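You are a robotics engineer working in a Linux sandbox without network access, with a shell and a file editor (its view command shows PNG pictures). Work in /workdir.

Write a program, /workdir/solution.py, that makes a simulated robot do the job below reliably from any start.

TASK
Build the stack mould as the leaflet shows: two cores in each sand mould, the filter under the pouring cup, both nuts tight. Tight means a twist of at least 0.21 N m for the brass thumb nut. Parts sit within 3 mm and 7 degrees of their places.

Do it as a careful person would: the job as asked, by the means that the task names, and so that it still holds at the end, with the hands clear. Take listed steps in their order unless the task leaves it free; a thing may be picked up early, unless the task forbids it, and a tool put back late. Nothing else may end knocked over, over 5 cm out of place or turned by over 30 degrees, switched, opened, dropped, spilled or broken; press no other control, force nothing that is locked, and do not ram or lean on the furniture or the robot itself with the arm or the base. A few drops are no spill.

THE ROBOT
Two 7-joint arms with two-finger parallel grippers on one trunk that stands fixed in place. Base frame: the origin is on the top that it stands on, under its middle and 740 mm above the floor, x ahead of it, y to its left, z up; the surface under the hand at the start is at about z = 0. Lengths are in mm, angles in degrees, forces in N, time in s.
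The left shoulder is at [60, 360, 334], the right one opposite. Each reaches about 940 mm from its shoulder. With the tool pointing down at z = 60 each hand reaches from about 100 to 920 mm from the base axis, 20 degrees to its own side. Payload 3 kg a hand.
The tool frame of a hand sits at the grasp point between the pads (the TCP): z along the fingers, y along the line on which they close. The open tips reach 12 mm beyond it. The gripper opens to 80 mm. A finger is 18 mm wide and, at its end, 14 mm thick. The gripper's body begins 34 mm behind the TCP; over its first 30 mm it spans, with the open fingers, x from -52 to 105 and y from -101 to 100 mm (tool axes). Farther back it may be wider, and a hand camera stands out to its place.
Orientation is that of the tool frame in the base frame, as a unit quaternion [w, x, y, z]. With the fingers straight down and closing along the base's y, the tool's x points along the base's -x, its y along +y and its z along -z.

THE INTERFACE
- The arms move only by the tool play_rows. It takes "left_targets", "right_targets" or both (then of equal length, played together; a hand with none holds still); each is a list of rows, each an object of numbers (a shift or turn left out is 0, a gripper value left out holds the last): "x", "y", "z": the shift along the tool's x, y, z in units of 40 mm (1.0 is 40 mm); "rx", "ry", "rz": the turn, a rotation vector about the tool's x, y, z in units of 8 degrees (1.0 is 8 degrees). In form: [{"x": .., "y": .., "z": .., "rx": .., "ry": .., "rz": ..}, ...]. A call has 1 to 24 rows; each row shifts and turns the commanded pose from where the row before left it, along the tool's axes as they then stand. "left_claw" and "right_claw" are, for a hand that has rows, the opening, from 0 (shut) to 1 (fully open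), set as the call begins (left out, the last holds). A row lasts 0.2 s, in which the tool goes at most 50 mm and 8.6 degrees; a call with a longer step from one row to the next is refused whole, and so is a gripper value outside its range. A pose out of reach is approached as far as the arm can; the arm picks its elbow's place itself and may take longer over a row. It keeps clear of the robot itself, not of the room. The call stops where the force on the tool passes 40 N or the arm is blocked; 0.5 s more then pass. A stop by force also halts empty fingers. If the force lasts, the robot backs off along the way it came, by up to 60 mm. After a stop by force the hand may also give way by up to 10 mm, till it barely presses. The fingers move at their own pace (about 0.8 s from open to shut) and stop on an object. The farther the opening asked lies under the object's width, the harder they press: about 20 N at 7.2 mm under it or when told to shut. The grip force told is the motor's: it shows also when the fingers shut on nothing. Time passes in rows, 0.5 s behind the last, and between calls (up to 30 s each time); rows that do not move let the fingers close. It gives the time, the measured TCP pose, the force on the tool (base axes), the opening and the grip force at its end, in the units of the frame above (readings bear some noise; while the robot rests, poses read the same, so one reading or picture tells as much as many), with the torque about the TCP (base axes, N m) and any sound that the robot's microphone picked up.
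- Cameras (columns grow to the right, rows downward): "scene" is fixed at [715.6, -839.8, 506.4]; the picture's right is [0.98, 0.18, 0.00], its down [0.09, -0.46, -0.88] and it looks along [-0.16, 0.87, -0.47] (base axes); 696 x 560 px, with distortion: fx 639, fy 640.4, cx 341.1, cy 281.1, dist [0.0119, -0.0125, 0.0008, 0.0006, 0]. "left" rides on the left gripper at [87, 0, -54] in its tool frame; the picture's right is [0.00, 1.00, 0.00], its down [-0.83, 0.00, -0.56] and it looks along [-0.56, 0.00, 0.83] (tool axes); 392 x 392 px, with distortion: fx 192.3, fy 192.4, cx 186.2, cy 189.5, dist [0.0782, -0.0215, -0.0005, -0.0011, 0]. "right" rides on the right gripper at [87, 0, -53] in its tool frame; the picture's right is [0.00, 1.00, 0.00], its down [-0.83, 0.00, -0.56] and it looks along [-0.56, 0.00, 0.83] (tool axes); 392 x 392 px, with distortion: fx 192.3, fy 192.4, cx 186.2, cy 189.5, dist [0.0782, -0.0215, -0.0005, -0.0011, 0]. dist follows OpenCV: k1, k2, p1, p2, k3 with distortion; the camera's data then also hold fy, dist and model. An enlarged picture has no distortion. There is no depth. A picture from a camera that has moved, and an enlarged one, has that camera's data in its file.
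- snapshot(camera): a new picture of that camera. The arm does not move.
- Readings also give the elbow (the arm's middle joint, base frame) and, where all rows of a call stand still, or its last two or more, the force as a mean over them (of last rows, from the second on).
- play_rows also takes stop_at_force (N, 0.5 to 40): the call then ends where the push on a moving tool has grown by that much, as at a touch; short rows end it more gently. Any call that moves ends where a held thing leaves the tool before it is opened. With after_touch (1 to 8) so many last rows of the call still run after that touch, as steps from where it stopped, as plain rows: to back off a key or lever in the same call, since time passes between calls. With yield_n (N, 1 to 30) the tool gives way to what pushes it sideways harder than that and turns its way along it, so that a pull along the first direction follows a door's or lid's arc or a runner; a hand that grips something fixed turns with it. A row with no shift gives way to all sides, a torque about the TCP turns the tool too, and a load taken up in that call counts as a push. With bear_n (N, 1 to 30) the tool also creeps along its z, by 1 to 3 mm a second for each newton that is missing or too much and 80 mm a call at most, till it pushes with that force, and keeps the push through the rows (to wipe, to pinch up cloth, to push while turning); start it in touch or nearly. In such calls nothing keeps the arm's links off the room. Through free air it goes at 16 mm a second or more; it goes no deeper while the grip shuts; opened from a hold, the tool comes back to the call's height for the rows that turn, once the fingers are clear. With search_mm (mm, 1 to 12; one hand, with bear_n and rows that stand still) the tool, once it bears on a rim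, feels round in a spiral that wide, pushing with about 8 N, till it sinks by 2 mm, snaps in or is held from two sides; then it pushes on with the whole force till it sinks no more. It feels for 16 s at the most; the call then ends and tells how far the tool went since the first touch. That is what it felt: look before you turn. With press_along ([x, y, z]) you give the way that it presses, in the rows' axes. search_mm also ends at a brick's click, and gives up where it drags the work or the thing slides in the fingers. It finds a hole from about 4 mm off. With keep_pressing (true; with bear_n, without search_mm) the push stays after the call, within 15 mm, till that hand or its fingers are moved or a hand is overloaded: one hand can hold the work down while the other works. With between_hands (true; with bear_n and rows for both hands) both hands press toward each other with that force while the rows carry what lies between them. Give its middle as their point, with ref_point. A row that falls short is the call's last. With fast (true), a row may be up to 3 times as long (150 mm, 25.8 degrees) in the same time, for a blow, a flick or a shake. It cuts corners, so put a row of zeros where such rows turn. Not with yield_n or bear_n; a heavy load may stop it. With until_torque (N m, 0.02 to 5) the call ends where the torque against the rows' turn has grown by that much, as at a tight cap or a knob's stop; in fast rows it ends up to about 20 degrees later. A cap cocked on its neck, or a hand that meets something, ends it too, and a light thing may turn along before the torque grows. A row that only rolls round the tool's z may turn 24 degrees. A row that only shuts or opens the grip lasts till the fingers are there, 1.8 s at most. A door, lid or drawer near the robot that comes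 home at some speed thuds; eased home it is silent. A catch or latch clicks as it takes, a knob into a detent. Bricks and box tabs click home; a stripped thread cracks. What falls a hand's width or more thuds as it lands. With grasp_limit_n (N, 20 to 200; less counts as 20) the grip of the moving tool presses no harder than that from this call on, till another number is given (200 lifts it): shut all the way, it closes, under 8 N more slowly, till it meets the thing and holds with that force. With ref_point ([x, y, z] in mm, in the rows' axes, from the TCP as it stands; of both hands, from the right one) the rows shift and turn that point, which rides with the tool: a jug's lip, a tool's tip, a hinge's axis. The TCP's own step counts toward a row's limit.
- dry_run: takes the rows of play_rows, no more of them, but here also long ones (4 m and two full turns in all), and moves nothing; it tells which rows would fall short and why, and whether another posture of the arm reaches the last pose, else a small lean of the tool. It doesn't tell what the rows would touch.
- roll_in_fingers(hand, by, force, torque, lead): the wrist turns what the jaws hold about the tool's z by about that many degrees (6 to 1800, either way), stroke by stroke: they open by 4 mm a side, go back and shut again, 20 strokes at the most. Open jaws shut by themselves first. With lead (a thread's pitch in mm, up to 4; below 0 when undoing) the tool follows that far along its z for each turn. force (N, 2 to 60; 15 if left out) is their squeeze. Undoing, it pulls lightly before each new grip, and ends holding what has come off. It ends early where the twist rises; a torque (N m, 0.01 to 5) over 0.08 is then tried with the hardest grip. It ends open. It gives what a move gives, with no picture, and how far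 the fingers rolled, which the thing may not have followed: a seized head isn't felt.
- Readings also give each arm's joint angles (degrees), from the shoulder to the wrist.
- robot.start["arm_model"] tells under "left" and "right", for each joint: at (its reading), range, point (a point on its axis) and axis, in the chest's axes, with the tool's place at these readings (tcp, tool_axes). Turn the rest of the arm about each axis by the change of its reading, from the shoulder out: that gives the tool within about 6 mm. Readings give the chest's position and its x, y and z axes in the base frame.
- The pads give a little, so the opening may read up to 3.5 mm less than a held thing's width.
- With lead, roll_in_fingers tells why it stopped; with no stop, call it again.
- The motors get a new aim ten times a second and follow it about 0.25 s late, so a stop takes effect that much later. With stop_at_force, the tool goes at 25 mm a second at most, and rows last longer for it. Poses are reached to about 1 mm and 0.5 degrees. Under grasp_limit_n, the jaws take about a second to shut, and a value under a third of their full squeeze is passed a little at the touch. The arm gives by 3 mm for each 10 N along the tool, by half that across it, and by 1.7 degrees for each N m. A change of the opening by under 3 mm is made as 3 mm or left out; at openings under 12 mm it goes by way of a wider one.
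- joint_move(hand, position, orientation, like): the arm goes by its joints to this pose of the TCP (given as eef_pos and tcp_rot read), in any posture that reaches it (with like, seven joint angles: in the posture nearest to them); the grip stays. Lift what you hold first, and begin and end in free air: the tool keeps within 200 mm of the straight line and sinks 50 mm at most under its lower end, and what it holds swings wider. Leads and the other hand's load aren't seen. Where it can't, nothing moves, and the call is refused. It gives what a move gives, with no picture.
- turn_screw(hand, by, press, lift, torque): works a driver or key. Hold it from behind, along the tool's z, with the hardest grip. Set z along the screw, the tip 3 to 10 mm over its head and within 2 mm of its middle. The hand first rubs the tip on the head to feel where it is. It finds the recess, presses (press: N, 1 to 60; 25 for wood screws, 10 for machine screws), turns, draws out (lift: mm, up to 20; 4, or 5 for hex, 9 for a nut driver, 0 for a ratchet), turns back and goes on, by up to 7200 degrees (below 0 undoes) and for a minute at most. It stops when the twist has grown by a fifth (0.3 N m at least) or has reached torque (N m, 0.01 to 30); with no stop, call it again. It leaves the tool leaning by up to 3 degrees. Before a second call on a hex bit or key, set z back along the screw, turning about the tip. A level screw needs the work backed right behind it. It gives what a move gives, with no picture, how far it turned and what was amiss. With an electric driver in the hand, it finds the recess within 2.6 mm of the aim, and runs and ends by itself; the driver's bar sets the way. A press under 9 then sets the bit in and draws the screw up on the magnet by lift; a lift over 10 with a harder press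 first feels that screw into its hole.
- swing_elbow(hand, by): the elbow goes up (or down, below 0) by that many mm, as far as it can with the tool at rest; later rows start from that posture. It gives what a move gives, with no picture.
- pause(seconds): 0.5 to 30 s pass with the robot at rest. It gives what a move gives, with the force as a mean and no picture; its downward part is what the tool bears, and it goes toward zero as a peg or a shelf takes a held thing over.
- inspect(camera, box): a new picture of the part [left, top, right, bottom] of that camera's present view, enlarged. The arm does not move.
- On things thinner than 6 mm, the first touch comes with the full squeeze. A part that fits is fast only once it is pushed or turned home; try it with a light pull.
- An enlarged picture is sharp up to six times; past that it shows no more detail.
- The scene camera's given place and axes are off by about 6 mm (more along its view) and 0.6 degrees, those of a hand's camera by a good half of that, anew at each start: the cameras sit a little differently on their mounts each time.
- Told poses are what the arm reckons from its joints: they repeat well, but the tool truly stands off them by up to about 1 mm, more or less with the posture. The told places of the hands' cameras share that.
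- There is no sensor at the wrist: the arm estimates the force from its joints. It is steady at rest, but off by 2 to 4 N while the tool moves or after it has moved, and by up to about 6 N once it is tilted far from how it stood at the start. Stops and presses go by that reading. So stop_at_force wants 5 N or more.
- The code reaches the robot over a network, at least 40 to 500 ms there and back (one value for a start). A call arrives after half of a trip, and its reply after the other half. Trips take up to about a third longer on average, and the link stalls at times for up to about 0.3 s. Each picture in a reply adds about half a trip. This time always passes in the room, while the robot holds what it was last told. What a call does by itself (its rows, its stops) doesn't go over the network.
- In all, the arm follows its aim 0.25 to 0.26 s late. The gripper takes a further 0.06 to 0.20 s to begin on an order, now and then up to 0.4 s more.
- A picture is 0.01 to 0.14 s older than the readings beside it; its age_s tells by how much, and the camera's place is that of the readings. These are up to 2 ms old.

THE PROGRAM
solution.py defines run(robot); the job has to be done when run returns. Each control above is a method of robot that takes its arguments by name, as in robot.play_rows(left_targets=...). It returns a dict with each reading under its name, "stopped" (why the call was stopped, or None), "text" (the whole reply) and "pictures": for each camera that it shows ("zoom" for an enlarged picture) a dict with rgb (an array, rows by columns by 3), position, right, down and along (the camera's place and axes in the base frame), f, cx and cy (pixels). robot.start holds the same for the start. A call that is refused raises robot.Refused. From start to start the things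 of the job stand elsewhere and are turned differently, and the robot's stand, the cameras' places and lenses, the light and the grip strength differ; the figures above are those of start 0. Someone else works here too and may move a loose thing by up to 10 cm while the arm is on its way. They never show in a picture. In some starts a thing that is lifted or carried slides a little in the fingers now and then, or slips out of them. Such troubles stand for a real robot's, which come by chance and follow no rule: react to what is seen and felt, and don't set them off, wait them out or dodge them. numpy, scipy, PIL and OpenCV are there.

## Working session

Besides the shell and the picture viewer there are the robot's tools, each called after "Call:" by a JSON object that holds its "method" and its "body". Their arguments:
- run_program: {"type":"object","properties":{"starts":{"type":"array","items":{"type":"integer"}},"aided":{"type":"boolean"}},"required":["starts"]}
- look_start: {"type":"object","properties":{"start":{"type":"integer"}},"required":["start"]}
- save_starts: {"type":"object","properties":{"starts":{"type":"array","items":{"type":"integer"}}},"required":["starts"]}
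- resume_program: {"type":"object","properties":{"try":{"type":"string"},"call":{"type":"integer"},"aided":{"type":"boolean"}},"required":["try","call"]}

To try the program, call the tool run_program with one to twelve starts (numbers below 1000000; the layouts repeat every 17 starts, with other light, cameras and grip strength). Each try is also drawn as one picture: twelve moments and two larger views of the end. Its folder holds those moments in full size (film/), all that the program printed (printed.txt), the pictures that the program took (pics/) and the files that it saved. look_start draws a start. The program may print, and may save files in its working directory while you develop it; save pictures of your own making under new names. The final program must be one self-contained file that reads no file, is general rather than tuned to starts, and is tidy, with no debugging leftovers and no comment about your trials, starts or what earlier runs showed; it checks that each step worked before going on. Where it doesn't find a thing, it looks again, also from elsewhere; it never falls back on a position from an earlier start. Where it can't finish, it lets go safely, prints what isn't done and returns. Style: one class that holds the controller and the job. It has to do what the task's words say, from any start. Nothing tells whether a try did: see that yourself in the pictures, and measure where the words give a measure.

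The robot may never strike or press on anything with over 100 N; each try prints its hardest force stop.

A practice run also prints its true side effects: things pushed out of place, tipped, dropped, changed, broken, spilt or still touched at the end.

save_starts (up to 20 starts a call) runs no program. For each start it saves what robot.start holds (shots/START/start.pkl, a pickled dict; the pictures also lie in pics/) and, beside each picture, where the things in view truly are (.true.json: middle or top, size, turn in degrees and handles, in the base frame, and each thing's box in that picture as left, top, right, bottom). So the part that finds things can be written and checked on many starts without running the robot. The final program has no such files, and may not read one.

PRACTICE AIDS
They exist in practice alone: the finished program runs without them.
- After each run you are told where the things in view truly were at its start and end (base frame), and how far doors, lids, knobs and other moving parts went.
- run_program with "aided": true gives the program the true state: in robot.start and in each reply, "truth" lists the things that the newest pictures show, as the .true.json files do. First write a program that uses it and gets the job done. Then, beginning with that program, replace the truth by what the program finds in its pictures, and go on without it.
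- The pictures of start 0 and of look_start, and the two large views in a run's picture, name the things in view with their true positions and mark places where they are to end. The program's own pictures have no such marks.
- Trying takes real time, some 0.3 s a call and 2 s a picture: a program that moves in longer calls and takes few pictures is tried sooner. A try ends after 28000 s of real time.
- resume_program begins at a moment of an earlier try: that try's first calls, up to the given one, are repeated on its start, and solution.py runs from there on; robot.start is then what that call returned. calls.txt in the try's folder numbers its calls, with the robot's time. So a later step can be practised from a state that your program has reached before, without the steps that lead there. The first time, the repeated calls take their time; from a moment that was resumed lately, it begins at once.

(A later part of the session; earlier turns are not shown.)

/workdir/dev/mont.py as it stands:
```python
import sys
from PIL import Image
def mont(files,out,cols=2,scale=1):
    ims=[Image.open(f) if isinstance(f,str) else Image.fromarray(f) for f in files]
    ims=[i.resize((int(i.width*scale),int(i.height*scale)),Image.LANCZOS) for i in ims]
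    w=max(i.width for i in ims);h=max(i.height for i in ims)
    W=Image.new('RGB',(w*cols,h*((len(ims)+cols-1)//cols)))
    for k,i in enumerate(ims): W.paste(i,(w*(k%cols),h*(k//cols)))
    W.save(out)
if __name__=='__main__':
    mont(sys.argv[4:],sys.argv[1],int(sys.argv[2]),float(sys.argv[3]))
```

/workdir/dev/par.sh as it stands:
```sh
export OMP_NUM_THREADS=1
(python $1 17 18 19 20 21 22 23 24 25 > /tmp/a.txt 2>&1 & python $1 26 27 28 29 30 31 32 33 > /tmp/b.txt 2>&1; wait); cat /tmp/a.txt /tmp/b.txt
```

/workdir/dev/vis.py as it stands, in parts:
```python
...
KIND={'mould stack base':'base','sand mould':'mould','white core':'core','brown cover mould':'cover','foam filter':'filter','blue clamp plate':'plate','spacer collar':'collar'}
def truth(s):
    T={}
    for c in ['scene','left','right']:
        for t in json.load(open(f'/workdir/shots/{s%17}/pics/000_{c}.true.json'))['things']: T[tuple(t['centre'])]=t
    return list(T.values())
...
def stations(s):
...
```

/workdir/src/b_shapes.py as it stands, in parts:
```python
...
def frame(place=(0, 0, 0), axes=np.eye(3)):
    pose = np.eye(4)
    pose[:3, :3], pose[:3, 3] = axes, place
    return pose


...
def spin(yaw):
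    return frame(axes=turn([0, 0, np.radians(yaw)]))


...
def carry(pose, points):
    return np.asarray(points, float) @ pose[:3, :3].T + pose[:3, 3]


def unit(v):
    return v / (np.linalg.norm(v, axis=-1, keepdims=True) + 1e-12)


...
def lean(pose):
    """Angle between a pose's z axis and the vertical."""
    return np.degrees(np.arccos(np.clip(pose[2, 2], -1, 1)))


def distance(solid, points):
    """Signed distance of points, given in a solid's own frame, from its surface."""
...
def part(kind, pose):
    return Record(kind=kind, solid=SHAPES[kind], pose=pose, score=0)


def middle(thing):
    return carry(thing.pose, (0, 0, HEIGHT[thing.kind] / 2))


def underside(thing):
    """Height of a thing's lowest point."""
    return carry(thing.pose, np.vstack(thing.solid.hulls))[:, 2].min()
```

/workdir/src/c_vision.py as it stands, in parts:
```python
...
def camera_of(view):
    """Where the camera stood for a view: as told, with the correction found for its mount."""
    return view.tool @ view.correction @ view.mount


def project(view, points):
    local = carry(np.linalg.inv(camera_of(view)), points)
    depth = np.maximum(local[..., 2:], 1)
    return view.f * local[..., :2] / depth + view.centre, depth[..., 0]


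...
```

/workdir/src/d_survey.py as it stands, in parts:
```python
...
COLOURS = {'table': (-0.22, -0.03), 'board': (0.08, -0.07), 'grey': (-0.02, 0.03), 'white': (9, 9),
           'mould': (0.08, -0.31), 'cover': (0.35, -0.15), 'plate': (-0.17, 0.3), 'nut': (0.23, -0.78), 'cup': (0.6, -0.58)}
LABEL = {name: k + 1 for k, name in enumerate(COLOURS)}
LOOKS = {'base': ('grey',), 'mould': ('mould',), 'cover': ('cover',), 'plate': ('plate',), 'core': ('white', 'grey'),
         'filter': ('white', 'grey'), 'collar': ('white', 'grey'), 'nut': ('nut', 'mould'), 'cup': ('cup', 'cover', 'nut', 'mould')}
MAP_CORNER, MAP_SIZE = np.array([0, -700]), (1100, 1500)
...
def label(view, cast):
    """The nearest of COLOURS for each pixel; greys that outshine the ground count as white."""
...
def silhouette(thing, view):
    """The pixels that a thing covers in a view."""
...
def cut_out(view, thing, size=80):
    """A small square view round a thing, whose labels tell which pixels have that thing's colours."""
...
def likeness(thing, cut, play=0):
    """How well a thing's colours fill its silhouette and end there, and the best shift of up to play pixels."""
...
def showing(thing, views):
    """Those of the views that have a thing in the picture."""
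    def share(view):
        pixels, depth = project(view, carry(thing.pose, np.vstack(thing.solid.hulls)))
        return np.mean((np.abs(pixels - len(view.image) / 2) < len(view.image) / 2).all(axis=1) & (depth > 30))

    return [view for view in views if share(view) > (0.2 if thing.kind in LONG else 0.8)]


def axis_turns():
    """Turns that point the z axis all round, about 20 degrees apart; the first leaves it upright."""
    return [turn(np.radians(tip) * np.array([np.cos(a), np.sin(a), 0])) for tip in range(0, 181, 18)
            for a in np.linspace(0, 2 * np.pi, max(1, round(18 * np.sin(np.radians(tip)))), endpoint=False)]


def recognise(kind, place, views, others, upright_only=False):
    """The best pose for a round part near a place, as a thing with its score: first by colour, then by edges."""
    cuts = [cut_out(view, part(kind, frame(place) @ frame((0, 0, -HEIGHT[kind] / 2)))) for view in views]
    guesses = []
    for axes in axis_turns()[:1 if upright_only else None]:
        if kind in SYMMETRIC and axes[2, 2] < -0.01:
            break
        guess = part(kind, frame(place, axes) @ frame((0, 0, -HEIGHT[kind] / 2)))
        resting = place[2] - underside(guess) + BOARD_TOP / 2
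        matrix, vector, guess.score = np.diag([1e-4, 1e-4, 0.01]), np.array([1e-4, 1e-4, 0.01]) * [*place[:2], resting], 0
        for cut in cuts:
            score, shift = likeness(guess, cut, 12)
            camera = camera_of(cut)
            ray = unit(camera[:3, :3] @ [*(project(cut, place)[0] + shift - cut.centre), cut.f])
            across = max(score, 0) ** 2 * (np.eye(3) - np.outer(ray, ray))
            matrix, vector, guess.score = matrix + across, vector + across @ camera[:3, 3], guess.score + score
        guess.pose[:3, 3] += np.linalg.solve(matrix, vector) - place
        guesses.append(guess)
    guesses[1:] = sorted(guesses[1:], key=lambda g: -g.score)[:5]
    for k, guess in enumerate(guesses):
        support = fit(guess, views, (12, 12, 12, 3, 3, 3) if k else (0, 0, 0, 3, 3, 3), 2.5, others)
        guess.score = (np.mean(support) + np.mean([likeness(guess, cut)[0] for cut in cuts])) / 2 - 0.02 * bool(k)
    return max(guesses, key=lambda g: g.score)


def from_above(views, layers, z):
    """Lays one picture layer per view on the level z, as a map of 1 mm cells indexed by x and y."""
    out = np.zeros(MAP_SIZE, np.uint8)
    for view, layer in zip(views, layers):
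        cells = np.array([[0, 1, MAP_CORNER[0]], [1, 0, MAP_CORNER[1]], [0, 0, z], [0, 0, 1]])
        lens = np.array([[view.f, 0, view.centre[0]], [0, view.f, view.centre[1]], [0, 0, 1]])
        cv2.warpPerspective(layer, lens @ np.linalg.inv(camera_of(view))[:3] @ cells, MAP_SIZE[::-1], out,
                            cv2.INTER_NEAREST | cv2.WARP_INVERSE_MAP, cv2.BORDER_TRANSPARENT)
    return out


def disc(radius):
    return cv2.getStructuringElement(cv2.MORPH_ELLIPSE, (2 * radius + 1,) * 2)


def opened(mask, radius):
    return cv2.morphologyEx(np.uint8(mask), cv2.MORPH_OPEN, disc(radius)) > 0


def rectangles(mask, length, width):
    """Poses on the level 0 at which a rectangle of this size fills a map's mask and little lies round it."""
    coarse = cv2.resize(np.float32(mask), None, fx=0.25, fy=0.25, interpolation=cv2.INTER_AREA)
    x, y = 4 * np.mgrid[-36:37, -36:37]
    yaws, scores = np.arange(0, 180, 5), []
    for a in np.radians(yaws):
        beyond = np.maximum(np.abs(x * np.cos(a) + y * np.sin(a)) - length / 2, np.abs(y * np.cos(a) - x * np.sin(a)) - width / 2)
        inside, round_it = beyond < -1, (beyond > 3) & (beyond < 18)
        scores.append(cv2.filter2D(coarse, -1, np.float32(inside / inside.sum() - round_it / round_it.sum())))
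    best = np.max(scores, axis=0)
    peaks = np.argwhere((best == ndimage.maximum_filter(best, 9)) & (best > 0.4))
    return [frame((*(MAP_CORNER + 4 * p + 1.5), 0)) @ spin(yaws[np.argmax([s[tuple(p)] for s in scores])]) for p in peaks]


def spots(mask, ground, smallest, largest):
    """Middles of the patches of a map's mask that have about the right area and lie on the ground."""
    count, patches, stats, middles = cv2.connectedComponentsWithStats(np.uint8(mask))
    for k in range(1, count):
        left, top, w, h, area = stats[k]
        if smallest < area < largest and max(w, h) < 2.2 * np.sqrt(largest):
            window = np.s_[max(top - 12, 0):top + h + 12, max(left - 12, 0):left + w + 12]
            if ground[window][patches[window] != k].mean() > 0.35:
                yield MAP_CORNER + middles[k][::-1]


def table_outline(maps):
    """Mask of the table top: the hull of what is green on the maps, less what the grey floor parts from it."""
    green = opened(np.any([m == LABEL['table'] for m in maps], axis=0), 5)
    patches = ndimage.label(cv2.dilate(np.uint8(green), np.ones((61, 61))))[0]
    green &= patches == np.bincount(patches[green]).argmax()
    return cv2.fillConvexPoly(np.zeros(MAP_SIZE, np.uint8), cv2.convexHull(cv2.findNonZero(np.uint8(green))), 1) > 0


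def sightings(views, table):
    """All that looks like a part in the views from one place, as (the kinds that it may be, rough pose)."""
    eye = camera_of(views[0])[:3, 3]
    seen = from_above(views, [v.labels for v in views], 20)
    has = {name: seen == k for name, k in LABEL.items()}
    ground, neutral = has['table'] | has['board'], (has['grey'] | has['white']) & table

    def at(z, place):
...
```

```bash
cd /workdir; python - <<'EOF'
import re
s=open('src/d_survey.py').read()
a=s.index('def recognise('); b=s.index('def from_above(')
s=s[:a]+'''def recognise(kind, place, views, levels, others=(), tipped=True):
    """The best pose for a round part near a place, as a thing with its score: first by colour, then by edges.

    It is tried upright on each of the levels and, with tipped, at all angles and at any height.
    """
    def centred(axes):
        return part(kind, frame(place, axes) @ frame((0, 0, -HEIGHT[kind] / 2)))

    def matched(axes, level, firmness):
        guess, weights = centred(axes), np.array([1e-4, 1e-4, firmness])
        matrix, vector = np.diag(weights), weights * (place + [0, 0, level - underside(guess)])
        for cut in cuts:
            score, shift = likeness(guess, cut, 12)
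            camera = camera_of(cut)
            ray = unit(camera[:3, :3] @ [*(project(cut, place)[0] + shift - cut.centre), cut.f])
            across = max(score, 0) ** 2 * (np.eye(3) - np.outer(ray, ray))
            matrix, vector, guess.score = matrix + across, vector + across @ camera[:3, 3], guess.score + score
        guess.pose[:3, 3] += np.linalg.solve(matrix, vector) - place
        return guess

    cuts = [cut_out(view, centred(np.eye(3))) for view in views]
    guesses = [(matched(np.eye(3), level, 100), (0, 0, 0, 3, 3, 0.2), 0) for level in levels]
    if tipped:
        loose = [matched(axes, np.mean(levels), 0.01) for axes in axis_turns() if kind not in SYMMETRIC or axes[2, 2] > -0.01]
        guesses += [(guess, (12, 12, 12, 3, 3, 3), 0.05) for guess in sorted(loose, key=lambda g: -g.score)[:5]]
    for guess, slack, doubt in guesses:
        support = fit(guess, views, slack, 2.5, others)
        guess.score = (np.mean(support) + np.mean([likeness(guess, cut)[0] for cut in cuts])) / 2 - doubt
    return max((guess for guess, _, _ in guesses), key=lambda g: g.score)


'''+s[b:]
a=s.index('def rectangles(')
s=s[:a]+'''def rectangles(mask, length, width):
    """Poses on the level 0 at which a rectangle of this size fills a map's mask and little lies round it."""
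    coarse = cv2.resize(np.float32(mask), None, fx=0.2, fy=0.2, interpolation=cv2.INTER_AREA)
    x, y = 5 * np.mgrid[-29:30, -29:30]
    yaws, scores = np.arange(0, 180, 5), []
    for a in np.radians(yaws):
        beyond = np.maximum(np.abs(x * np.cos(a) + y * np.sin(a)) - length / 2, np.abs(y * np.cos(a) - x * np.sin(a)) - width / 2)
        inside, round_it = beyond < -1, (beyond > 3) & (beyond < 18)
        scores.append(cv2.filter2D(coarse, -1, np.float32(inside / inside.sum() - round_it / round_it.sum())))
    best = np.max(scores, axis=0)
    peaks = np.argwhere((best == ndimage.maximum_filter(best, 9)) & (best > 0.4))
    return [frame((*(MAP_CORNER + 5 * p + 2), 0)) @ spin(yaws[np.argmax([s[tuple(p)] for s in scores])]) for p in peaks]


def spots(mask, ground, smallest, largest):
    """Middles of the patches of a map's mask that have about the right area and lie on the ground."""
    count, patches, stats, middles = cv2.connectedComponentsWithStats(np.uint8(mask))
    for k in range(1, count):
        left, top, w, h, area = stats[k]
        if smallest < area < largest and max(w, h) < 2.2 * np.sqrt(largest):
            window = np.s_[max(top - 12, 0):top + h + 12, max(left - 12, 0):left + w + 12]
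            if ground[window][patches[window] != k].mean() > 0.35:
                yield MAP_CORNER + middles[k][::-1]


def past_table(stations):
    """Map of how far each cell lies past the table's far edge, which is the longest edge of all that is green."""
    green = opened(np.any([from_above(views, 0) == LABEL['table'] for views in stations], axis=0), 5)
    patches = ndimage.label(cv2.dilate(np.uint8(green), np.ones((61, 61))))[0]
    green &= patches == np.bincount(patches[green]).argmax()
    corners = cv2.approxPolyDP(cv2.convexHull(np.int32(np.argwhere(green))), 4, True)[:, 0]
    outward = (np.roll(corners, -1, axis=0) - corners) @ [[0, -1], [1, 0]]
    edge = np.argmax(np.linalg.norm(outward, axis=1) * (unit(outward)[:, 0] > 0.3))
    return (np.moveaxis(np.indices(MAP_SIZE), 0, 2) - corners[edge]) @ unit(outward[edge])


def sightings(views, table, known, long):
    """What looks like a long or a round part in the views from one place, as (the kinds it may be, rough pose)."""
    eye, seen = camera_of(views[0])[:3, 3], from_above(views, 20, known)
    has = {name: seen == k for name, k in LABEL.items()}
    ground, neutral = has['table'] | has['board'] | (seen == COVERED), (has['grey'] | has['white']) & table

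    def at(z, place):
        return eye + (np.r_[place[:2], 20] - eye) * (eye[2] - z) / (eye[2] - 20)

    if long:
        for kind, mask, size, foot, top in (('base', neutral, (220, 110), 0, 15), ('mould', has['mould'], (180, 56), 10, 30),
                                            ('cover', has['cover'], (180, 56), 10, 28), ('plate', has['plate'], (180, 56), 20, 26)):
            for pose in rectangles(mask, *size):
                yield (kind,), frame((*at(top, pose[:, 3])[:2], foot), pose[:3, :3])
        return
    white = cv2.morphologyEx(np.uint8(has['white'] & table), cv2.MORPH_CLOSE, disc(4))
    for kinds, mask, smallest, largest in ((('cup',), opened(has['cup'], 1), 700, 5000), (('nut',), opened(has['nut'], 2), 200, 1200),
                                           (SYMMETRIC, opened(white, 4), 110, 1200), (SYMMETRIC, opened(neutral, 5), 150, 1400)):
        for place in spots(mask, ground, smallest, largest):
            yield kinds, frame(at(7 + 0.55 * HEIGHT[kinds[0]], place))


def vacant(point, things):
    return all(distance(t.solid, carry(np.linalg.inv(t.pose), [point]))[0] > 5 for t in things)


def find_long_parts(stations, table, known):
    """The long parts, besides the known things, that the views from several stations bear out."""
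    guesses = [part(kinds[0], pose) for views in stations for kinds, pose in sightings(views, table, known, True)]
    for thing in guesses:
        seen, tip = showing(thing, sum(stations, [])), 0 if thing.kind == 'base' else 6
        fit(thing, seen, (0, 0, 5, 8, 8, 0), 9)
        thing.score = np.mean(sorted([0, *fit(thing, seen, (tip, tip, 3, 4, 4, 0.7 * tip), 4)])[1:][-2:] or 0)
    found = []
    for thing in sorted(guesses, key=lambda t: -t.score):
        if thing.score > 0.4 and all(vacant(carry(thing.pose, (x, 0, 4)), known + found) for x in (-60, 0, 60)):
            found.append(thing)
    return found


def find_round_parts(stations, table, known):
    """The round parts, besides the known things, that the views from several stations bear out."""
    found, tried = [], []
    for kinds, pose in [guess for views in stations for guess in sightings(views, table, known, False)]:
        place = pose[:3, 3]
        if not vacant(place, known + found) or any(np.linalg.norm(place - p) < 4 for p in tried):
            continue
        tried.append(place)
        seen = sorted(showing(part(kinds[0], pose), sum(stations, [])), key=lambda v: np.linalg.norm(camera_of(v)[:3, 3] - place))
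        for tipped, enough in ((False, 0.62), (True, 0.42)) if seen else ():
            thing = max((recognise(kind, place, seen[:3], (0, BOARD_TOP), (), tipped) for kind in kinds), key=lambda t: t.score)
            if thing.score > enough:
                if vacant(middle(thing), known + found) and -8 < underside(thing) < 45:
                    found.append(thing)
                break
    return found
'''
a=s.index('def from_above('); b=s.index('def disc(')
s=s[:a]+'''def from_above(views, z, known=()):
    """Lays the views' labels on the level z, as a map of 1 mm cells; where a known thing shows, it is COVERED."""
    out = np.zeros(MAP_SIZE, np.uint8)
    for view in views:
        labels = view.labels.copy()
        labels[cv2.dilate(sum((silhouette(thing, view) for thing in known), 0 * labels), disc(2)) > 0] = COVERED
        cells = np.array([[0, 1, MAP_CORNER[0]], [1, 0, MAP_CORNER[1]], [0, 0, z], [0, 0, 1]])
        lens = np.array([[view.f, 0, view.centre[0]], [0, view.f, view.centre[1]], [0, 0, 1]])
        cv2.warpPerspective(labels, lens @ np.linalg.inv(camera_of(view))[:3] @ cells, MAP_SIZE[::-1], out,
                            cv2.INTER_NEAREST | cv2.WARP_INVERSE_MAP, cv2.BORDER_TRANSPARENT)
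    return out


'''+s[b:]
s=s.replace("LABEL = {name: k + 1 for k, name in enumerate(COLOURS)}\n","LABEL, COVERED = {name: k + 1 for k, name in enumerate(COLOURS)}, 10\n")
open('src/d_survey.py','w').write(s)
EOF
cat > dev/t_survey.py <<'EOF'
exec(open('/workdir/dev/vis.py').read())
import collections
for s in map(int,sys.argv[1:]):
    S=stations(s); t1=time.time()
    past=past_table(S); table=past<12
    F=find_long_parts(S,table,[]); t2=time.time()
    F+=find_round_parts(S,table,F)
    pickle.dump((S,past,F),open(f'/tmp/sv{s-17}.pkl','wb'))
    c=collections.Counter(t.kind for t in F); want=dict(base=1,mould=4,cover=1,plate=1,core=8,filter=1,collar=2,nut=2,cup=1)
    print('==',s-17,round(t2-t1),round(time.time()-t2),'BAD' ,{k:c[k]-n for k,n in want.items() if c[k]!=n})
    for k,n in want.items():
        T=sorted([t for t in F if t.kind==k],key=lambda t:-t.score)
        for i,t in enumerate(T):
            if i>=n or (t.score<0.55) or (lean(t.pose)>3 and k not in ('core','mould')): print('    ','XTRA' if i>=n else '',t.kind,middle(t).round(0),round(lean(t.pose)),round(t.score,2))
    for t in truth(s):
        k=KIND.get(t['name']); d=min([(np.linalg.norm(middle(f)-t['centre']),abs(min(lean(f.pose),180-lean(f.pose))-t['tilt'])) for f in F if f.kind==k]+[(999,0)])
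        if d[0]>4 or d[1]>12: print('   MISS',k,t['centre'],t['tilt'],np.round(d))
EOF
sed -i 's/^PAL=np.array(\[\(.*\)\],np.uint8)/PAL=np.array([\1,(0,0,90)],np.uint8)/' dev/vis.py; time sh dev/par.sh dev/t_survey.py
```

```text
== 0 10 10 BAD {'collar': 1}
      core [ 702. -166.   13.] 89 0.53
      filter [602. 178.  18.] 39 0.64
      collar [586. 463.  11.] 40 0.72
     XTRA collar [457. 709.  17.] 82 0.53
      nut [634. 378.  18.] 7 0.6
   MISS core [638.0, -383.0, 12.0] 0 [11.  0.]
   MISS core [703.0, -166.0, 8.0] 90 [5. 1.]
== 1 7 26 BAD {'core': 5, 'filter': 1}
      base [414.  74.  97.] 0 0.53
     XTRA core [ 267. -317.   22.] 0 0.54
     XTRA core [822. 270.  28.] 52 0.53
     XTRA core [182. 382.  18.] 67 0.52
     XTRA core [332. 561.  18.] 66 0.51
     XTRA core [ 395. -298.   14.] 15 0.47
     XTRA filter [219. 270.  19.] 100 0.44
      collar [181. 263.  17.] 83 0.62
      collar [334. 408.  17.] 78 0.52
      nut [833. 161.  21.] 5 0.65
      nut [866. 236.  17.] 0 0.49
   MISS core [210.0, -278.0, 8.0] 90 [5. 3.]
   MISS core [267.0, -318.0, 12.0] 0 [10.  0.]
   MISS core [497.0, -210.0, 8.0] 90 [52. 89.]
   MISS core [392.0, -299.0, 12.0] 0 [ 4. 15.]
   MISS collar [783.0, 228.0, 16.0] 0 [484.  78.]
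== 2 10 11 BAD {'collar': 1}
      base [447.  91.  97.] 0 0.51
      core [ 579. -118.   22.] 0 0.54
      core [ 700. -115.   10.] 89 0.5
      collar [596. 520.   6.] 0 0.46
     XTRA collar [459. 730.  16.] 84 0.45
      nut [586. 411.  17.] 0 0.53
   MISS core [647.0, -220.0, 22.0] 0 [10.  0.]
   MISS core [698.0, -243.0, 8.0] 90 [10. 49.]
== 3 7 10 BAD {'base': 1}
     XTRA base [  76. -131.   97.] 0 0.55
      nut [630. 364.  20.] 5 0.54
      nut [616. 430.  20.] 13 0.53
   MISS core [627.0, -320.0, 22.0] 0 [10.  0.]
   MISS core [626.0, -242.0, 22.0] 0 [10.  0.]
   MISS core [636.0, -282.0, 22.0] 0 [10.  0.]
   MISS core [671.0, -269.0, 22.0] 0 [10.  0.]
== 4 10 20 BAD {'collar': 1}
      base [537.  88.  97.] 0 0.52
     XTRA collar [67. 74. 17.] 70 0.48
      nut [638. 512.  14.] 38 0.6
   MISS core [640.0, -203.0, 22.0] 0 [10.  0.]
   MISS core [694.0, -206.0, 8.0] 90 [10. 18.]
== 5 7 13 BAD {'core': 1}
     XTRA core [ 411. -308.    9.] 87 0.53
      collar [394. 326.  16.] 90 0.56
      collar [814. 338.  12.] 51 0.48
      nut [860. 227.  17.] 0 0.49
      nut [809. 195.  17.] 0 0.47
   MISS core [265.0, -322.0, 12.0] 0 [10.  0.]
== 6 11 14 BAD {'collar': 1}
     XTRA collar [724. 346.  16.] 82 0.43
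      nut [648. 366.  19.] 4 0.62
   MISS core [663.0, -362.0, 22.0] 0 [11.  0.]
== 7 11 14 BAD {'collar': 1}
      core [ 689. -117.   15.] 9 0.5
     XTRA collar [458. 728.  15.] 96 0.5
      nut [648. 415.  17.] 0 0.54
== 8 7 13 BAD {'base': 1, 'core': -1, 'collar': 1}
      base [430.  53.  97.] 0 0.48
     XTRA base [177. -92.  97.] 0 0.4
      filter [580. 185.  11.] 4 0.62
     XTRA collar [276.  -7.  15.] 89 0.42
      nut [644. 403.  18.] 12 0.6
      nut [647. 510.  11.] 41 0.58
   MISS core [618.0, -265.0, 22.0] 0 [10.  0.]
   MISS core [633.0, -194.0, 22.0] 0 [10.  0.]
   MISS core [647.0, -160.0, 22.0] 0 [4. 2.]
   MISS core [714.0, -280.0, 8.0] 90 [96. 90.]
== 9 9 8 BAD {'core': 1}
     XTRA core [784. 229.  23.] 49 0.56
      collar [387. 301.  16.] 91 0.52
      nut [825. 190.  17.] 0 0.46
   MISS core [252.0, -328.0, 12.0] 0 [10.  0.]
   MISS core [174.0, -254.0, 8.0] 90 [5. 2.]
   MISS core [309.0, -330.0, 22.0] 0 [11.  0.]
   MISS core [439.0, -228.0, 22.0] 0 [5. 1.]
   MISS core [486.0, -162.0, 22.0] 0 [5. 2.]
== 10 9 11 BAD {}
      base [436.  94.  97.] 0 0.46
      core [ 709. -255.   19.] 41 0.48
      nut [648. 414.  20.] 3 0.58
      cup [625. 340.  36.] 0 0.54
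   MISS core [649.0, -317.0, 22.0] 0 [11.  0.]
   MISS core [648.0, -278.0, 22.0] 0 [10.  0.]
   MISS core [651.0, -245.0, 22.0] 0 [10.  0.]
   MISS core [714.0, -255.0, 8.0] 90 [12. 49.]
== 11 12 15 BAD {}
      collar [484. 569.   8.] 6 0.59
   MISS core [690.0, -222.0, 12.0] 0 [10.  0.]
== 12 9 13 BAD {'collar': 2}
      base [405. 122.  97.] 0 0.5
      collar [609. 504.  20.] 24 0.62
     XTRA collar [460. 753.  16.] 84 0.47
     XTRA collar [459. 727.  17.] 83 0.43
      nut [610. 366.  17.] 0 0.51
   MISS core [635.0, -340.0, 12.0] 0 [10.  0.]
   MISS core [643.0, -283.0, 22.0] 0 [10.  0.]
   MISS core [525.0, -337.0, 12.0] 0 [10.  0.]
   MISS core [673.0, -341.0, 12.0] 0 [10.  0.]
== 13 8 17 BAD {}
      core [ 359. -268.   12.] 0 0.54
      core [ 567. -134.   10.] 90 0.52
      collar [856. 277.  24.] 46 0.54
      nut [804. 229.  21.] 5 0.55
      cup [849. 176.  36.] 0 0.5
   MISS core [239.0, -62.0, 22.0] 0 [11.  0.]
   MISS core [547.0, -47.0, 12.0] 0 [ 3. 18.]
== 14 9 14 BAD {'core': 1, 'collar': -1}
      core [ 443. -250.   22.] 0 0.55
      core [824. 212.  21.] 48 0.54
     XTRA core [ 359. -334.   12.] 0 0.53
      collar [816. 279.  23.] 48 0.55
   MISS core [205.0, -253.0, 12.0] 0 [ 7. 13.]
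   MISS core [149.0, -216.0, 8.0] 90 [10. 52.]
   MISS core [442.0, -250.0, 12.0] 0 [10.  0.]
== 15 8 18 BAD {'base': 1, 'filter': 3, 'collar': 2}
     XTRA base [ 157. -173.   97.] 0 0.41
      core [705. -80.  10.] 87 0.42
     XTRA filter [144. 132.  22.] 63 0.55
     XTRA filter [140. -54.  22.] 71 0.49
     XTRA filter [142.  37.  22.] 71 0.45
      collar [264. -99.  17.] 86 0.53
     XTRA collar [473. 512.  12.] 43 0.52
     XTRA collar [458. 780.  16.] 96 0.46
      nut [648. 415.  17.] 0 0.5
   MISS core [677.0, -278.0, 22.0] 0 [11.  0.]
== 16 12 13 BAD {}
      core [ 584. -344.    9.] 74 0.48
   MISS core [639.0, -201.0, 22.0] 0 [10.  0.]
   MISS core [584.0, -343.0, 8.0] 90 [ 2. 16.]
real	3m37.528s
user	6m40.908s
sys	0m2.368s
```

```bash
cd /workdir; cat >> src/d_survey.py <<'EOF'


def ground_heights(stations, past):
    """Map of the heights of the table and the boards, and the mask of where they were seen."""
    table, board = [opened(np.any([from_above(views, z) == LABEL[name] for views in stations], axis=0), radius)
                    for name, z, radius in (('table', 0, 2), ('board', BOARD_TOP, 4))]
    patches = ndimage.label(cv2.dilate(np.uint8(board), disc(5)))[0]
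    board &= (np.bincount(patches[board], minlength=patches.max() + 1) > 4000)[patches] & ~table & (past < 0)
    gaps = [cv2.distanceTransform(np.uint8(~mask), cv2.DIST_L2, 3) for mask in (table, board)]
    return np.float32(BOARD_TOP * ((gaps[1] < gaps[0]) & (past < 0))), table | board


def clutter_heights(stations, past, bare, known):
    """Map of how high the things may be that are neither ground nor parts, judged by their colour and extent."""
    maps = [from_above(views, 0, known) for views in stations]
    clutter = opened(np.any([(m > 0) & (m != COVERED) for m in maps], axis=0) & ~bare & (past < 0), 32)
    inside = cv2.distanceTransform(np.uint8(clutter | (past >= 0)), cv2.DIST_L2, 3)
    heights = np.minimum(78 + 0.6 * inside, 105)
    share = {name: cv2.blur(np.float32(np.any([m == LABEL[name] for m in maps], axis=0)), (41, 41)) for name in ('nut', 'white')}
    heights[share['nut'] > 0.45] = 40
    heights = np.where(share['white'] > 0.45, np.minimum(30 + 2.2 * inside, 280), heights)
    return np.float32(heights * clutter)
EOF
cat > dev/t_ground.py <<'EOF'
exec(open('/workdir/dev/vis.py').read())
ims=[]
for s in map(int,sys.argv[2:]):
    S,past,F=pickle.load(open(f'/tmp/sv{s}.pkl','rb')); t=time.time()
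    g,bare=ground_heights(S,past); L=[f for f in F if f.kind in LONG and f.pose[0,3]>200]
    c=clutter_heights(S,past,bare,L); print(s,time.time()-t)
    H=np.maximum(g,c)
    im=cv2.applyColorMap(np.uint8(np.sqrt(H/280)*255),cv2.COLORMAP_TURBO)[...,::-1].copy()
    im[~bare&(c==0)]=im[~bare&(c==0)]//2+60
    for f in F:
        for h in f.solid.hulls: cv2.polylines(im,[np.int32(cv2.convexHull(np.float32(carry(f.pose,h)[:,:2]-MAP_CORNER))[:,0,::-1])],True,(255,255,255),2)
    im=np.ascontiguousarray(im[::-1,::-1][100:1050,:1350])
    cv2.putText(im,str(s),(20,60),0,2,(255,255,0),4); ims.append(im)
mont(ims,sys.argv[1],3,0.48)
EOF
python dev/t_ground.py /tmp/m.png 0 1 2 4 5 8 13 15 16
```

```text
0 0.5768814086914062
1 0.732656717300415
2 0.5166399478912354
4 0.5175893306732178
5 0.6211988925933838
8 0.6718635559082031
13 0.6971237659454346
15 0.6395924091339111
16 0.7043123245239258
```

View /tmp/m.png

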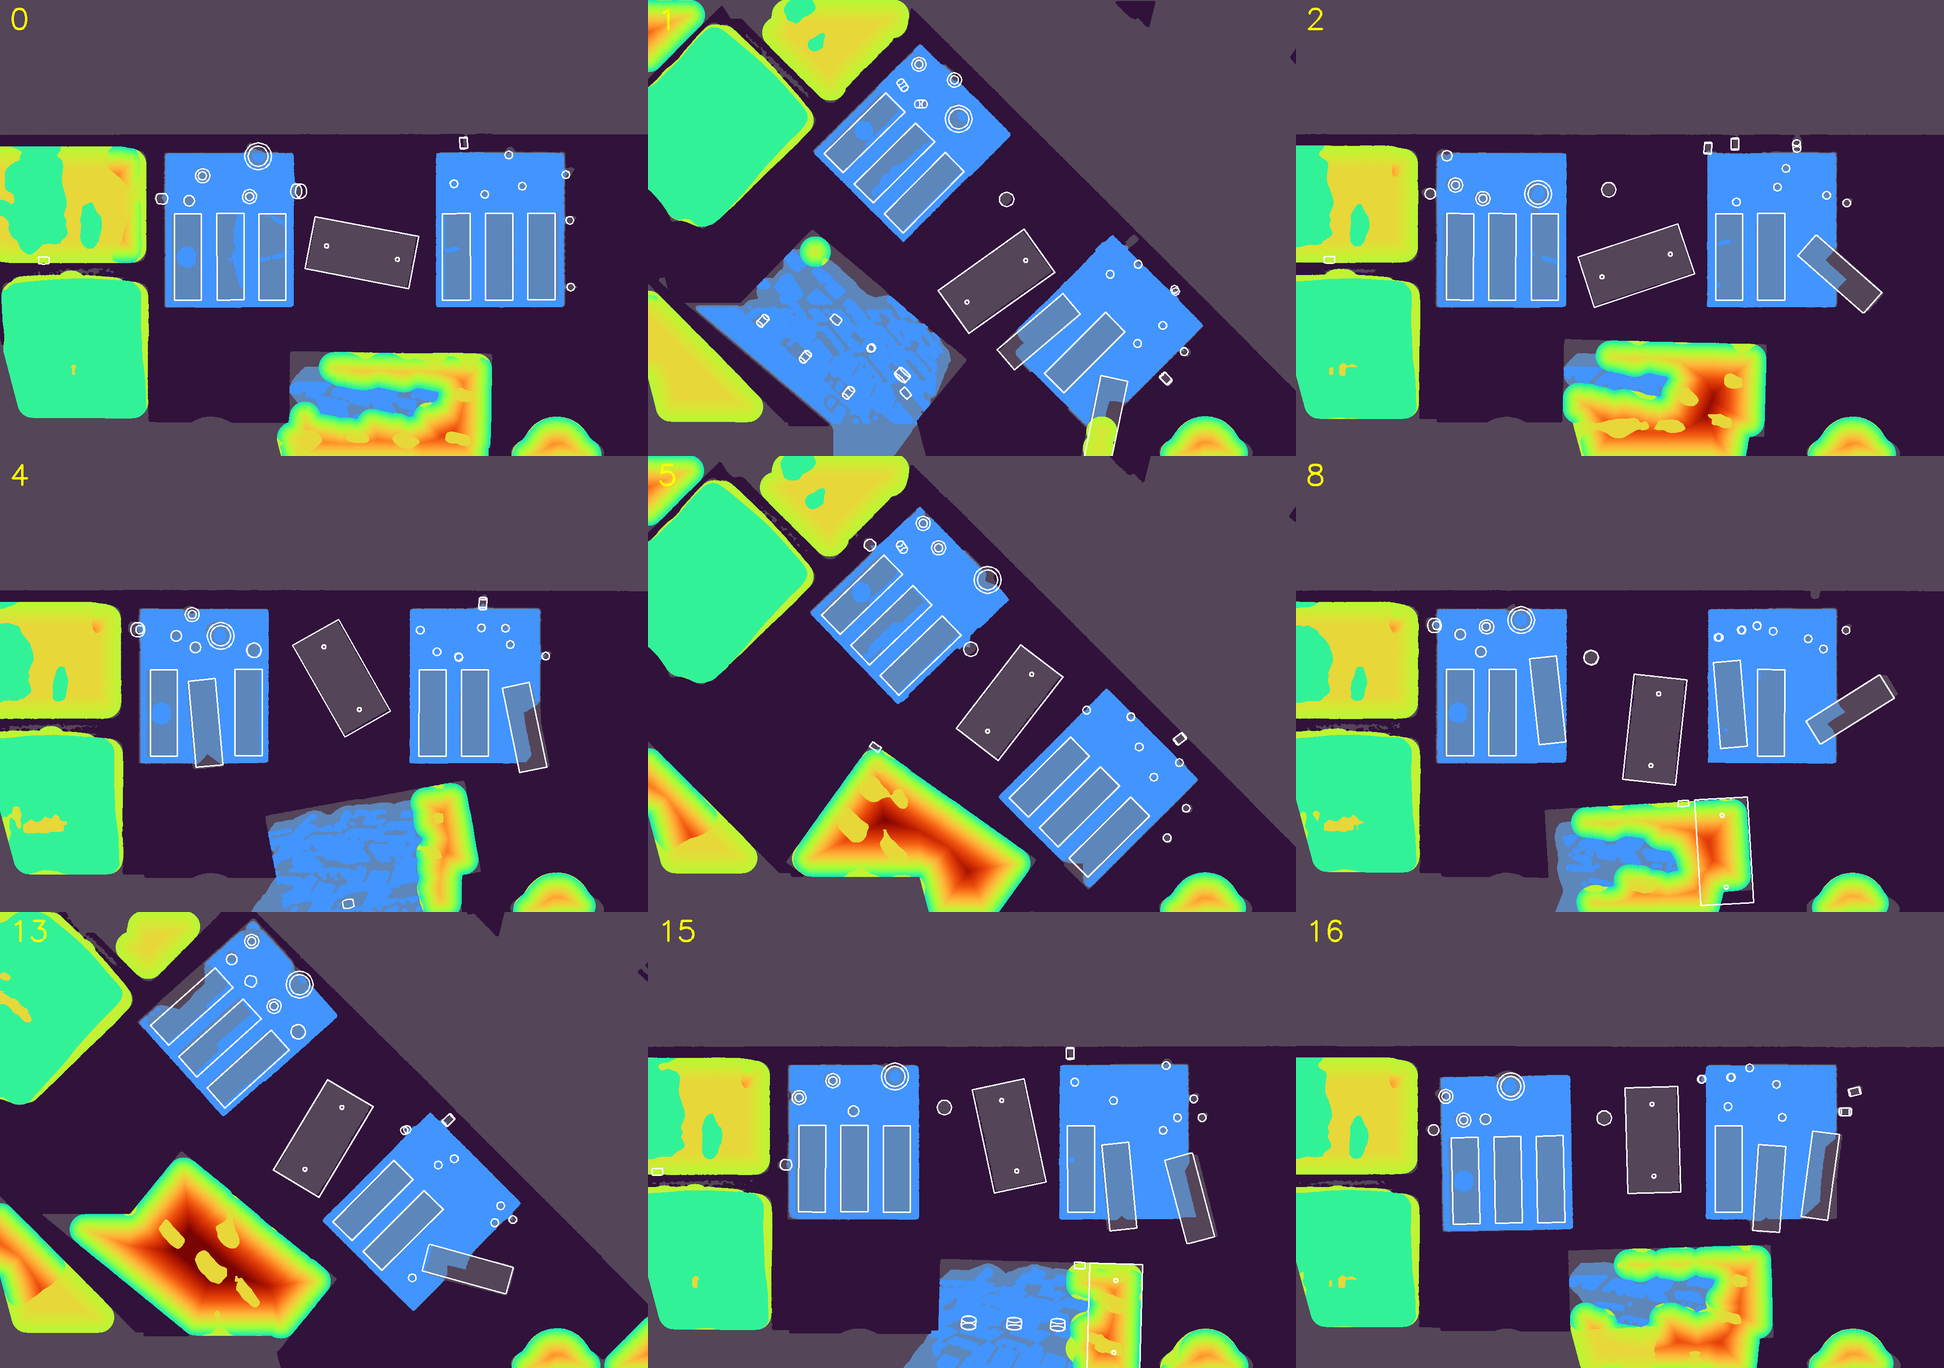

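```bash
cd /workdir; python - <<'EOF'
s=open('src/d_survey.py').read()
a=s.index('def sightings(')
s=s[:a]+'''def draw_heights(heights, things):
    """Raises a map of heights to the tops of things."""
    hulls = [carry(thing.pose, corners) for thing in things for corners in thing.solid.hulls]
    tops = np.zeros_like(heights)
    for corners in sorted(hulls, key=lambda c: c[:, 2].max()):
        outline = cv2.convexHull(np.float32(corners[:, :2] - MAP_CORNER))[:, 0, ::-1]
        cv2.fillConvexPoly(tops, np.int32(16 * outline), corners[:, 2].max(), shift=4)
    return np.maximum(heights, tops)


def height_at(heights, points):
    cells = np.clip(np.int32(np.asarray(points)[..., :2] - MAP_CORNER + 0.5), 0, np.array(MAP_SIZE) - 1)
    return heights[cells[..., 0], cells[..., 1]]


def bench_heights(stations, past, long_parts):
    """Map of the height of all that is no part: the table, the boards under the long parts, and the clutter."""
    maps = [from_above(views, 0, long_parts) for views in stations]
    has = {name: np.any([m == k for m in maps], axis=0) for name, k in LABEL.items()}
    heights = np.zeros(MAP_SIZE, np.float32)
    brown = opened(np.any([from_above(views, BOARD_TOP) == LABEL['board'] for views in stations], axis=0) & (past < 0), 4)
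    under = draw_heights(heights, [t for t in long_parts if t.kind != 'base']) > 0
    patches = ndimage.label(cv2.dilate(np.uint8(brown | under), disc(3)))[0]
    for k in np.unique(patches[under]):
        if (brown & (patches == k)).sum() > 10000:
            corners = cv2.boxPoints(cv2.minAreaRect(cv2.findNonZero(np.uint8(brown & (patches == k)))))
            cv2.fillConvexPoly(heights, np.int32(16 * corners), BOARD_TOP, shift=4)
    other = np.any([(m > 0) & (m != COVERED) for m in maps], axis=0) & ~opened(has['table'], 2)
    clutter = opened(other & (heights == 0) & ~under & (past < 0), 32)
    inside = cv2.distanceTransform(np.uint8(clutter), cv2.DIST_L2, 3)
    patches, count = ndimage.label(clutter)
    for patch in (patches == k + 1 for k in range(count)):
        paper, cloth = (has['white'] | has['board'])[patch].mean() > 0.7, has['nut'][patch].mean() > 0.75
        heights[patch] = (np.minimum(30 + 2.5 * inside, 280) if paper else np.minimum(78 + 0.6 * inside, 40 if cloth else 105))[patch]
    return heights


def sightings(views, table, known, long):
    """What looks like a long or a round part in the views from one place, as (the kinds it may be, rough pose)."""
    eye, seen = camera_of(views[0])[:3, 3], from_above(views, 20, known)
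    has = {name: (seen == k) & table for name, k in LABEL.items()}
    ground, neutral = has['table'] | has['board'] | (seen == COVERED), has['grey'] | has['white']

    def at(z, place):
        return eye + (np.r_[place[:2], 20] - eye) * (eye[2] - z) / (eye[2] - 20)

    if long:
        for kind, mask, size, foot, top in (('base', has['grey'], (220, 110), 0, 15), ('mould', has['mould'], (180, 56), 10, 30),
                                            ('cover', has['cover'], (180, 56), 10, 28), ('plate', has['plate'], (180, 56), 20, 26)):
            for pose in rectangles(mask, *size):
                yield (kind,), frame((*at(top, pose[:, 3])[:2], foot), pose[:3, :3])
        return
    white = cv2.morphologyEx(np.uint8(has['white']), cv2.MORPH_CLOSE, disc(4))
    for kinds, mask, smallest, largest in ((('cup',), opened(has['cup'], 1), 700, 5000), (('nut',), opened(has['nut'], 2), 200, 1200),
                                           (SYMMETRIC, opened(white, 4), 90, 1200), (SYMMETRIC, opened(neutral, 5), 150, 1400)):
        for place in spots(mask, ground, smallest, largest):
            yield kinds, frame(at(7 + 0.55 * HEIGHT[kinds[0]], place))


def vacant(point, things):
    return all(distance(t.solid, carry(np.linalg.inv(t.pose), [point]))[0] > 5 for t in things)


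def find_long_parts(stations, table, known):
    """The long parts, besides the known things, that the views from several stations bear out."""
    guesses = [part(kinds[0], pose) for views in stations for kinds, pose in sightings(views, table, known, True)]
    for thing in guesses:
        seen, tip = showing(thing, sum(stations, [])), 0 if thing.kind == 'base' else 6
        fit(thing, seen, (0, 0, 5, 8, 8, 0), 9)
        thing.score = np.mean(sorted(fit(thing, seen, (tip, tip, 3, 4, 4, 0.7 * tip), 4))[-2:] or 0)
    found = []
    for thing in sorted(guesses, key=lambda t: -t.score):
        if thing.score > 0.4 and all(vacant(carry(thing.pose, (x, 0, 4)), known + found) for x in (-60, 0, 60)):
            found.append(thing)
    return found


def identify(kinds, place, views, bench, others=()):
    """The likeliest round part of these kinds near a place, scored; one that stands on the ground is preferred."""
    upright = [recognise(kind, place, views, level, others) for kind in kinds for level in (0, BOARD_TOP)]
    for thing in upright:
        ring = carry(thing.pose, [(5, 0, 0), (-5, 0, 0), (0, 5, 0), (0, -5, 0)])
        thing.score -= abs(min(height_at(bench, ring).max(), BOARD_TOP) - thing.pose[2, 3]) / 40
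    best = max(upright, key=lambda t: t.score)
    if best.score > 0.62:
        return best
    return max([best] + [recognise(kind, place, views, None, others) for kind in kinds], key=lambda t: t.score)


def find_round_parts(stations, table, bench, known):
    """The round parts, besides the known things, that the views from several stations bear out."""
    found, tried = [], []
    for kinds, pose in [guess for views in stations for guess in sightings(views, table, known, False)]:
        place = pose[:3, 3]
        if height_at(bench, place) > 50 or not vacant(place, known + found) or any(np.linalg.norm(place - p) < 4 for p in tried):
            continue
        tried.append(place)
        seen = [view for views in stations for view in showing(part(kinds[0], pose), views)[:1]]
        if seen:
            thing = identify(kinds, place, sorted(seen, key=lambda v: np.linalg.norm(camera_of(v)[:3, 3] - place))[:3], bench)
            if thing.score > 0.36 and vacant(middle(thing), known + found):
                found.append(thing)
    return found
'''
a=s.index('def recognise('); b=s.index('def from_above(')
s=s[:a]+'''def recognise(kind, place, views, level, others):
    """The best pose for a round part near a place, as a thing with its score: first by colour, then by edges.

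    It is taken to stand upright on the level; without one, it is tried at all angles and at any height.
    """
    def centred(axes):
        return part(kind, frame(place, axes) @ frame((0, 0, -HEIGHT[kind] / 2)))

    def matched(axes):
        guess, weights = centred(axes), np.array([1e-4, 1e-4, 0.01 if loose else 100])
        matrix, vector = np.diag(weights), weights * (place + [0, 0, 0 if loose else level - underside(guess)])
        for cut in cuts:
            score, shift = likeness(guess, cut, 12)
            camera = camera_of(cut)
            ray = unit(camera[:3, :3] @ [*(project(cut, place)[0] + shift - cut.centre), cut.f])
            across = max(score, 0) ** 2 * (np.eye(3) - np.outer(ray, ray))
            matrix, vector, guess.score = matrix + across, vector + across @ camera[:3, 3], guess.score + score
        guess.pose[:3, 3] += np.linalg.solve(matrix, vector) - place
        return guess

    loose, cuts = level is None, [cut_out(view, centred(np.eye(3))) for view in views]
    turns = [axes for axes in axis_turns() if kind not in SYMMETRIC or axes[2, 2] > -0.01] if loose else [np.eye(3)]
    guesses = sorted(map(matched, turns), key=lambda g: -g.score)[:5]
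    for guess in guesses:
        support = fit(guess, views, (12, 12, 12, 3, 3, 3) if loose else (0, 0, 0, 3, 3, 0.2), 2.5, others)
        guess.score = (np.mean(support) + np.mean([likeness(guess, cut)[0] for cut in cuts])) / 2 - 0.05 * loose
    return max(guesses, key=lambda g: g.score)


'''+s[b:]
s=s.replace('''    return [view for view in views if share(view) > (0.2 if thing.kind in LONG else 0.8)]''','''    return sorted((view for view in views if share(view) > (0.2 if thing.kind in LONG else 0.6)), key=share, reverse=True)''')
s=s.replace('"""Those of the views that have a thing in the picture."""','"""Those of the views that have a thing in the picture, the fullest first."""')
open('src/d_survey.py','w').write(s)
s=open('dev/t_survey.py').read()
s=s.replace("F+=find_round_parts(S,table,F)","bench=bench_heights(S,past,F); F+=find_round_parts(S,table,bench,F)").replace("(S,past,F)","(S,past,bench,F)").replace("(t.score<0.55)","(t.score<0.45)").replace("d[0]>4","d[0]>6")
open('dev/t_survey.py','w').write(s)
s=open('dev/t_ground.py').read()
a=s.index("    S,past,F="); b=s.index("    im=cv2.applyColorMap")
s=s[:a]+"    S,past,H,F=pickle.load(open(f'/tmp/sv{s}.pkl','rb'))\n"+s[b:]
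s=s.replace("    im[~bare&(c==0)]=im[~bare&(c==0)]//2+60\n","    im[past>0]=90\n").replace("3,0.48","5,0.29")
open('dev/t_ground.py','w').write(s)
EOF
time sh dev/par.sh dev/t_survey.py; python dev/t_ground.py /tmp/m.png $(seq 0 16)
```

```text
Traceback (most recent call last):
  File "/workdir/dev/t_survey.py", line 7, in <module>
    bench=bench_heights(S,past,bench,F); F+=find_round_parts(S,table,bench,F)
                               ^^^^^
NameError: name 'bench' is not defined
Traceback (most recent call last):
  File "/workdir/dev/t_survey.py", line 7, in <module>
    bench=bench_heights(S,past,bench,F); F+=find_round_parts(S,table,bench,F)
                               ^^^^^
NameError: name 'bench' is not defined
real	0m10.195s
user	0m17.310s
sys	0m0.804s
Traceback (most recent call last):
  File "/workdir/dev/t_ground.py", line 4, in <module>
    S,past,H,F=pickle.load(open(f'/tmp/sv{s}.pkl','rb'))
    ^^^^^^^^^^
ValueError: not enough values to unpack (expected 4, got 3)
```

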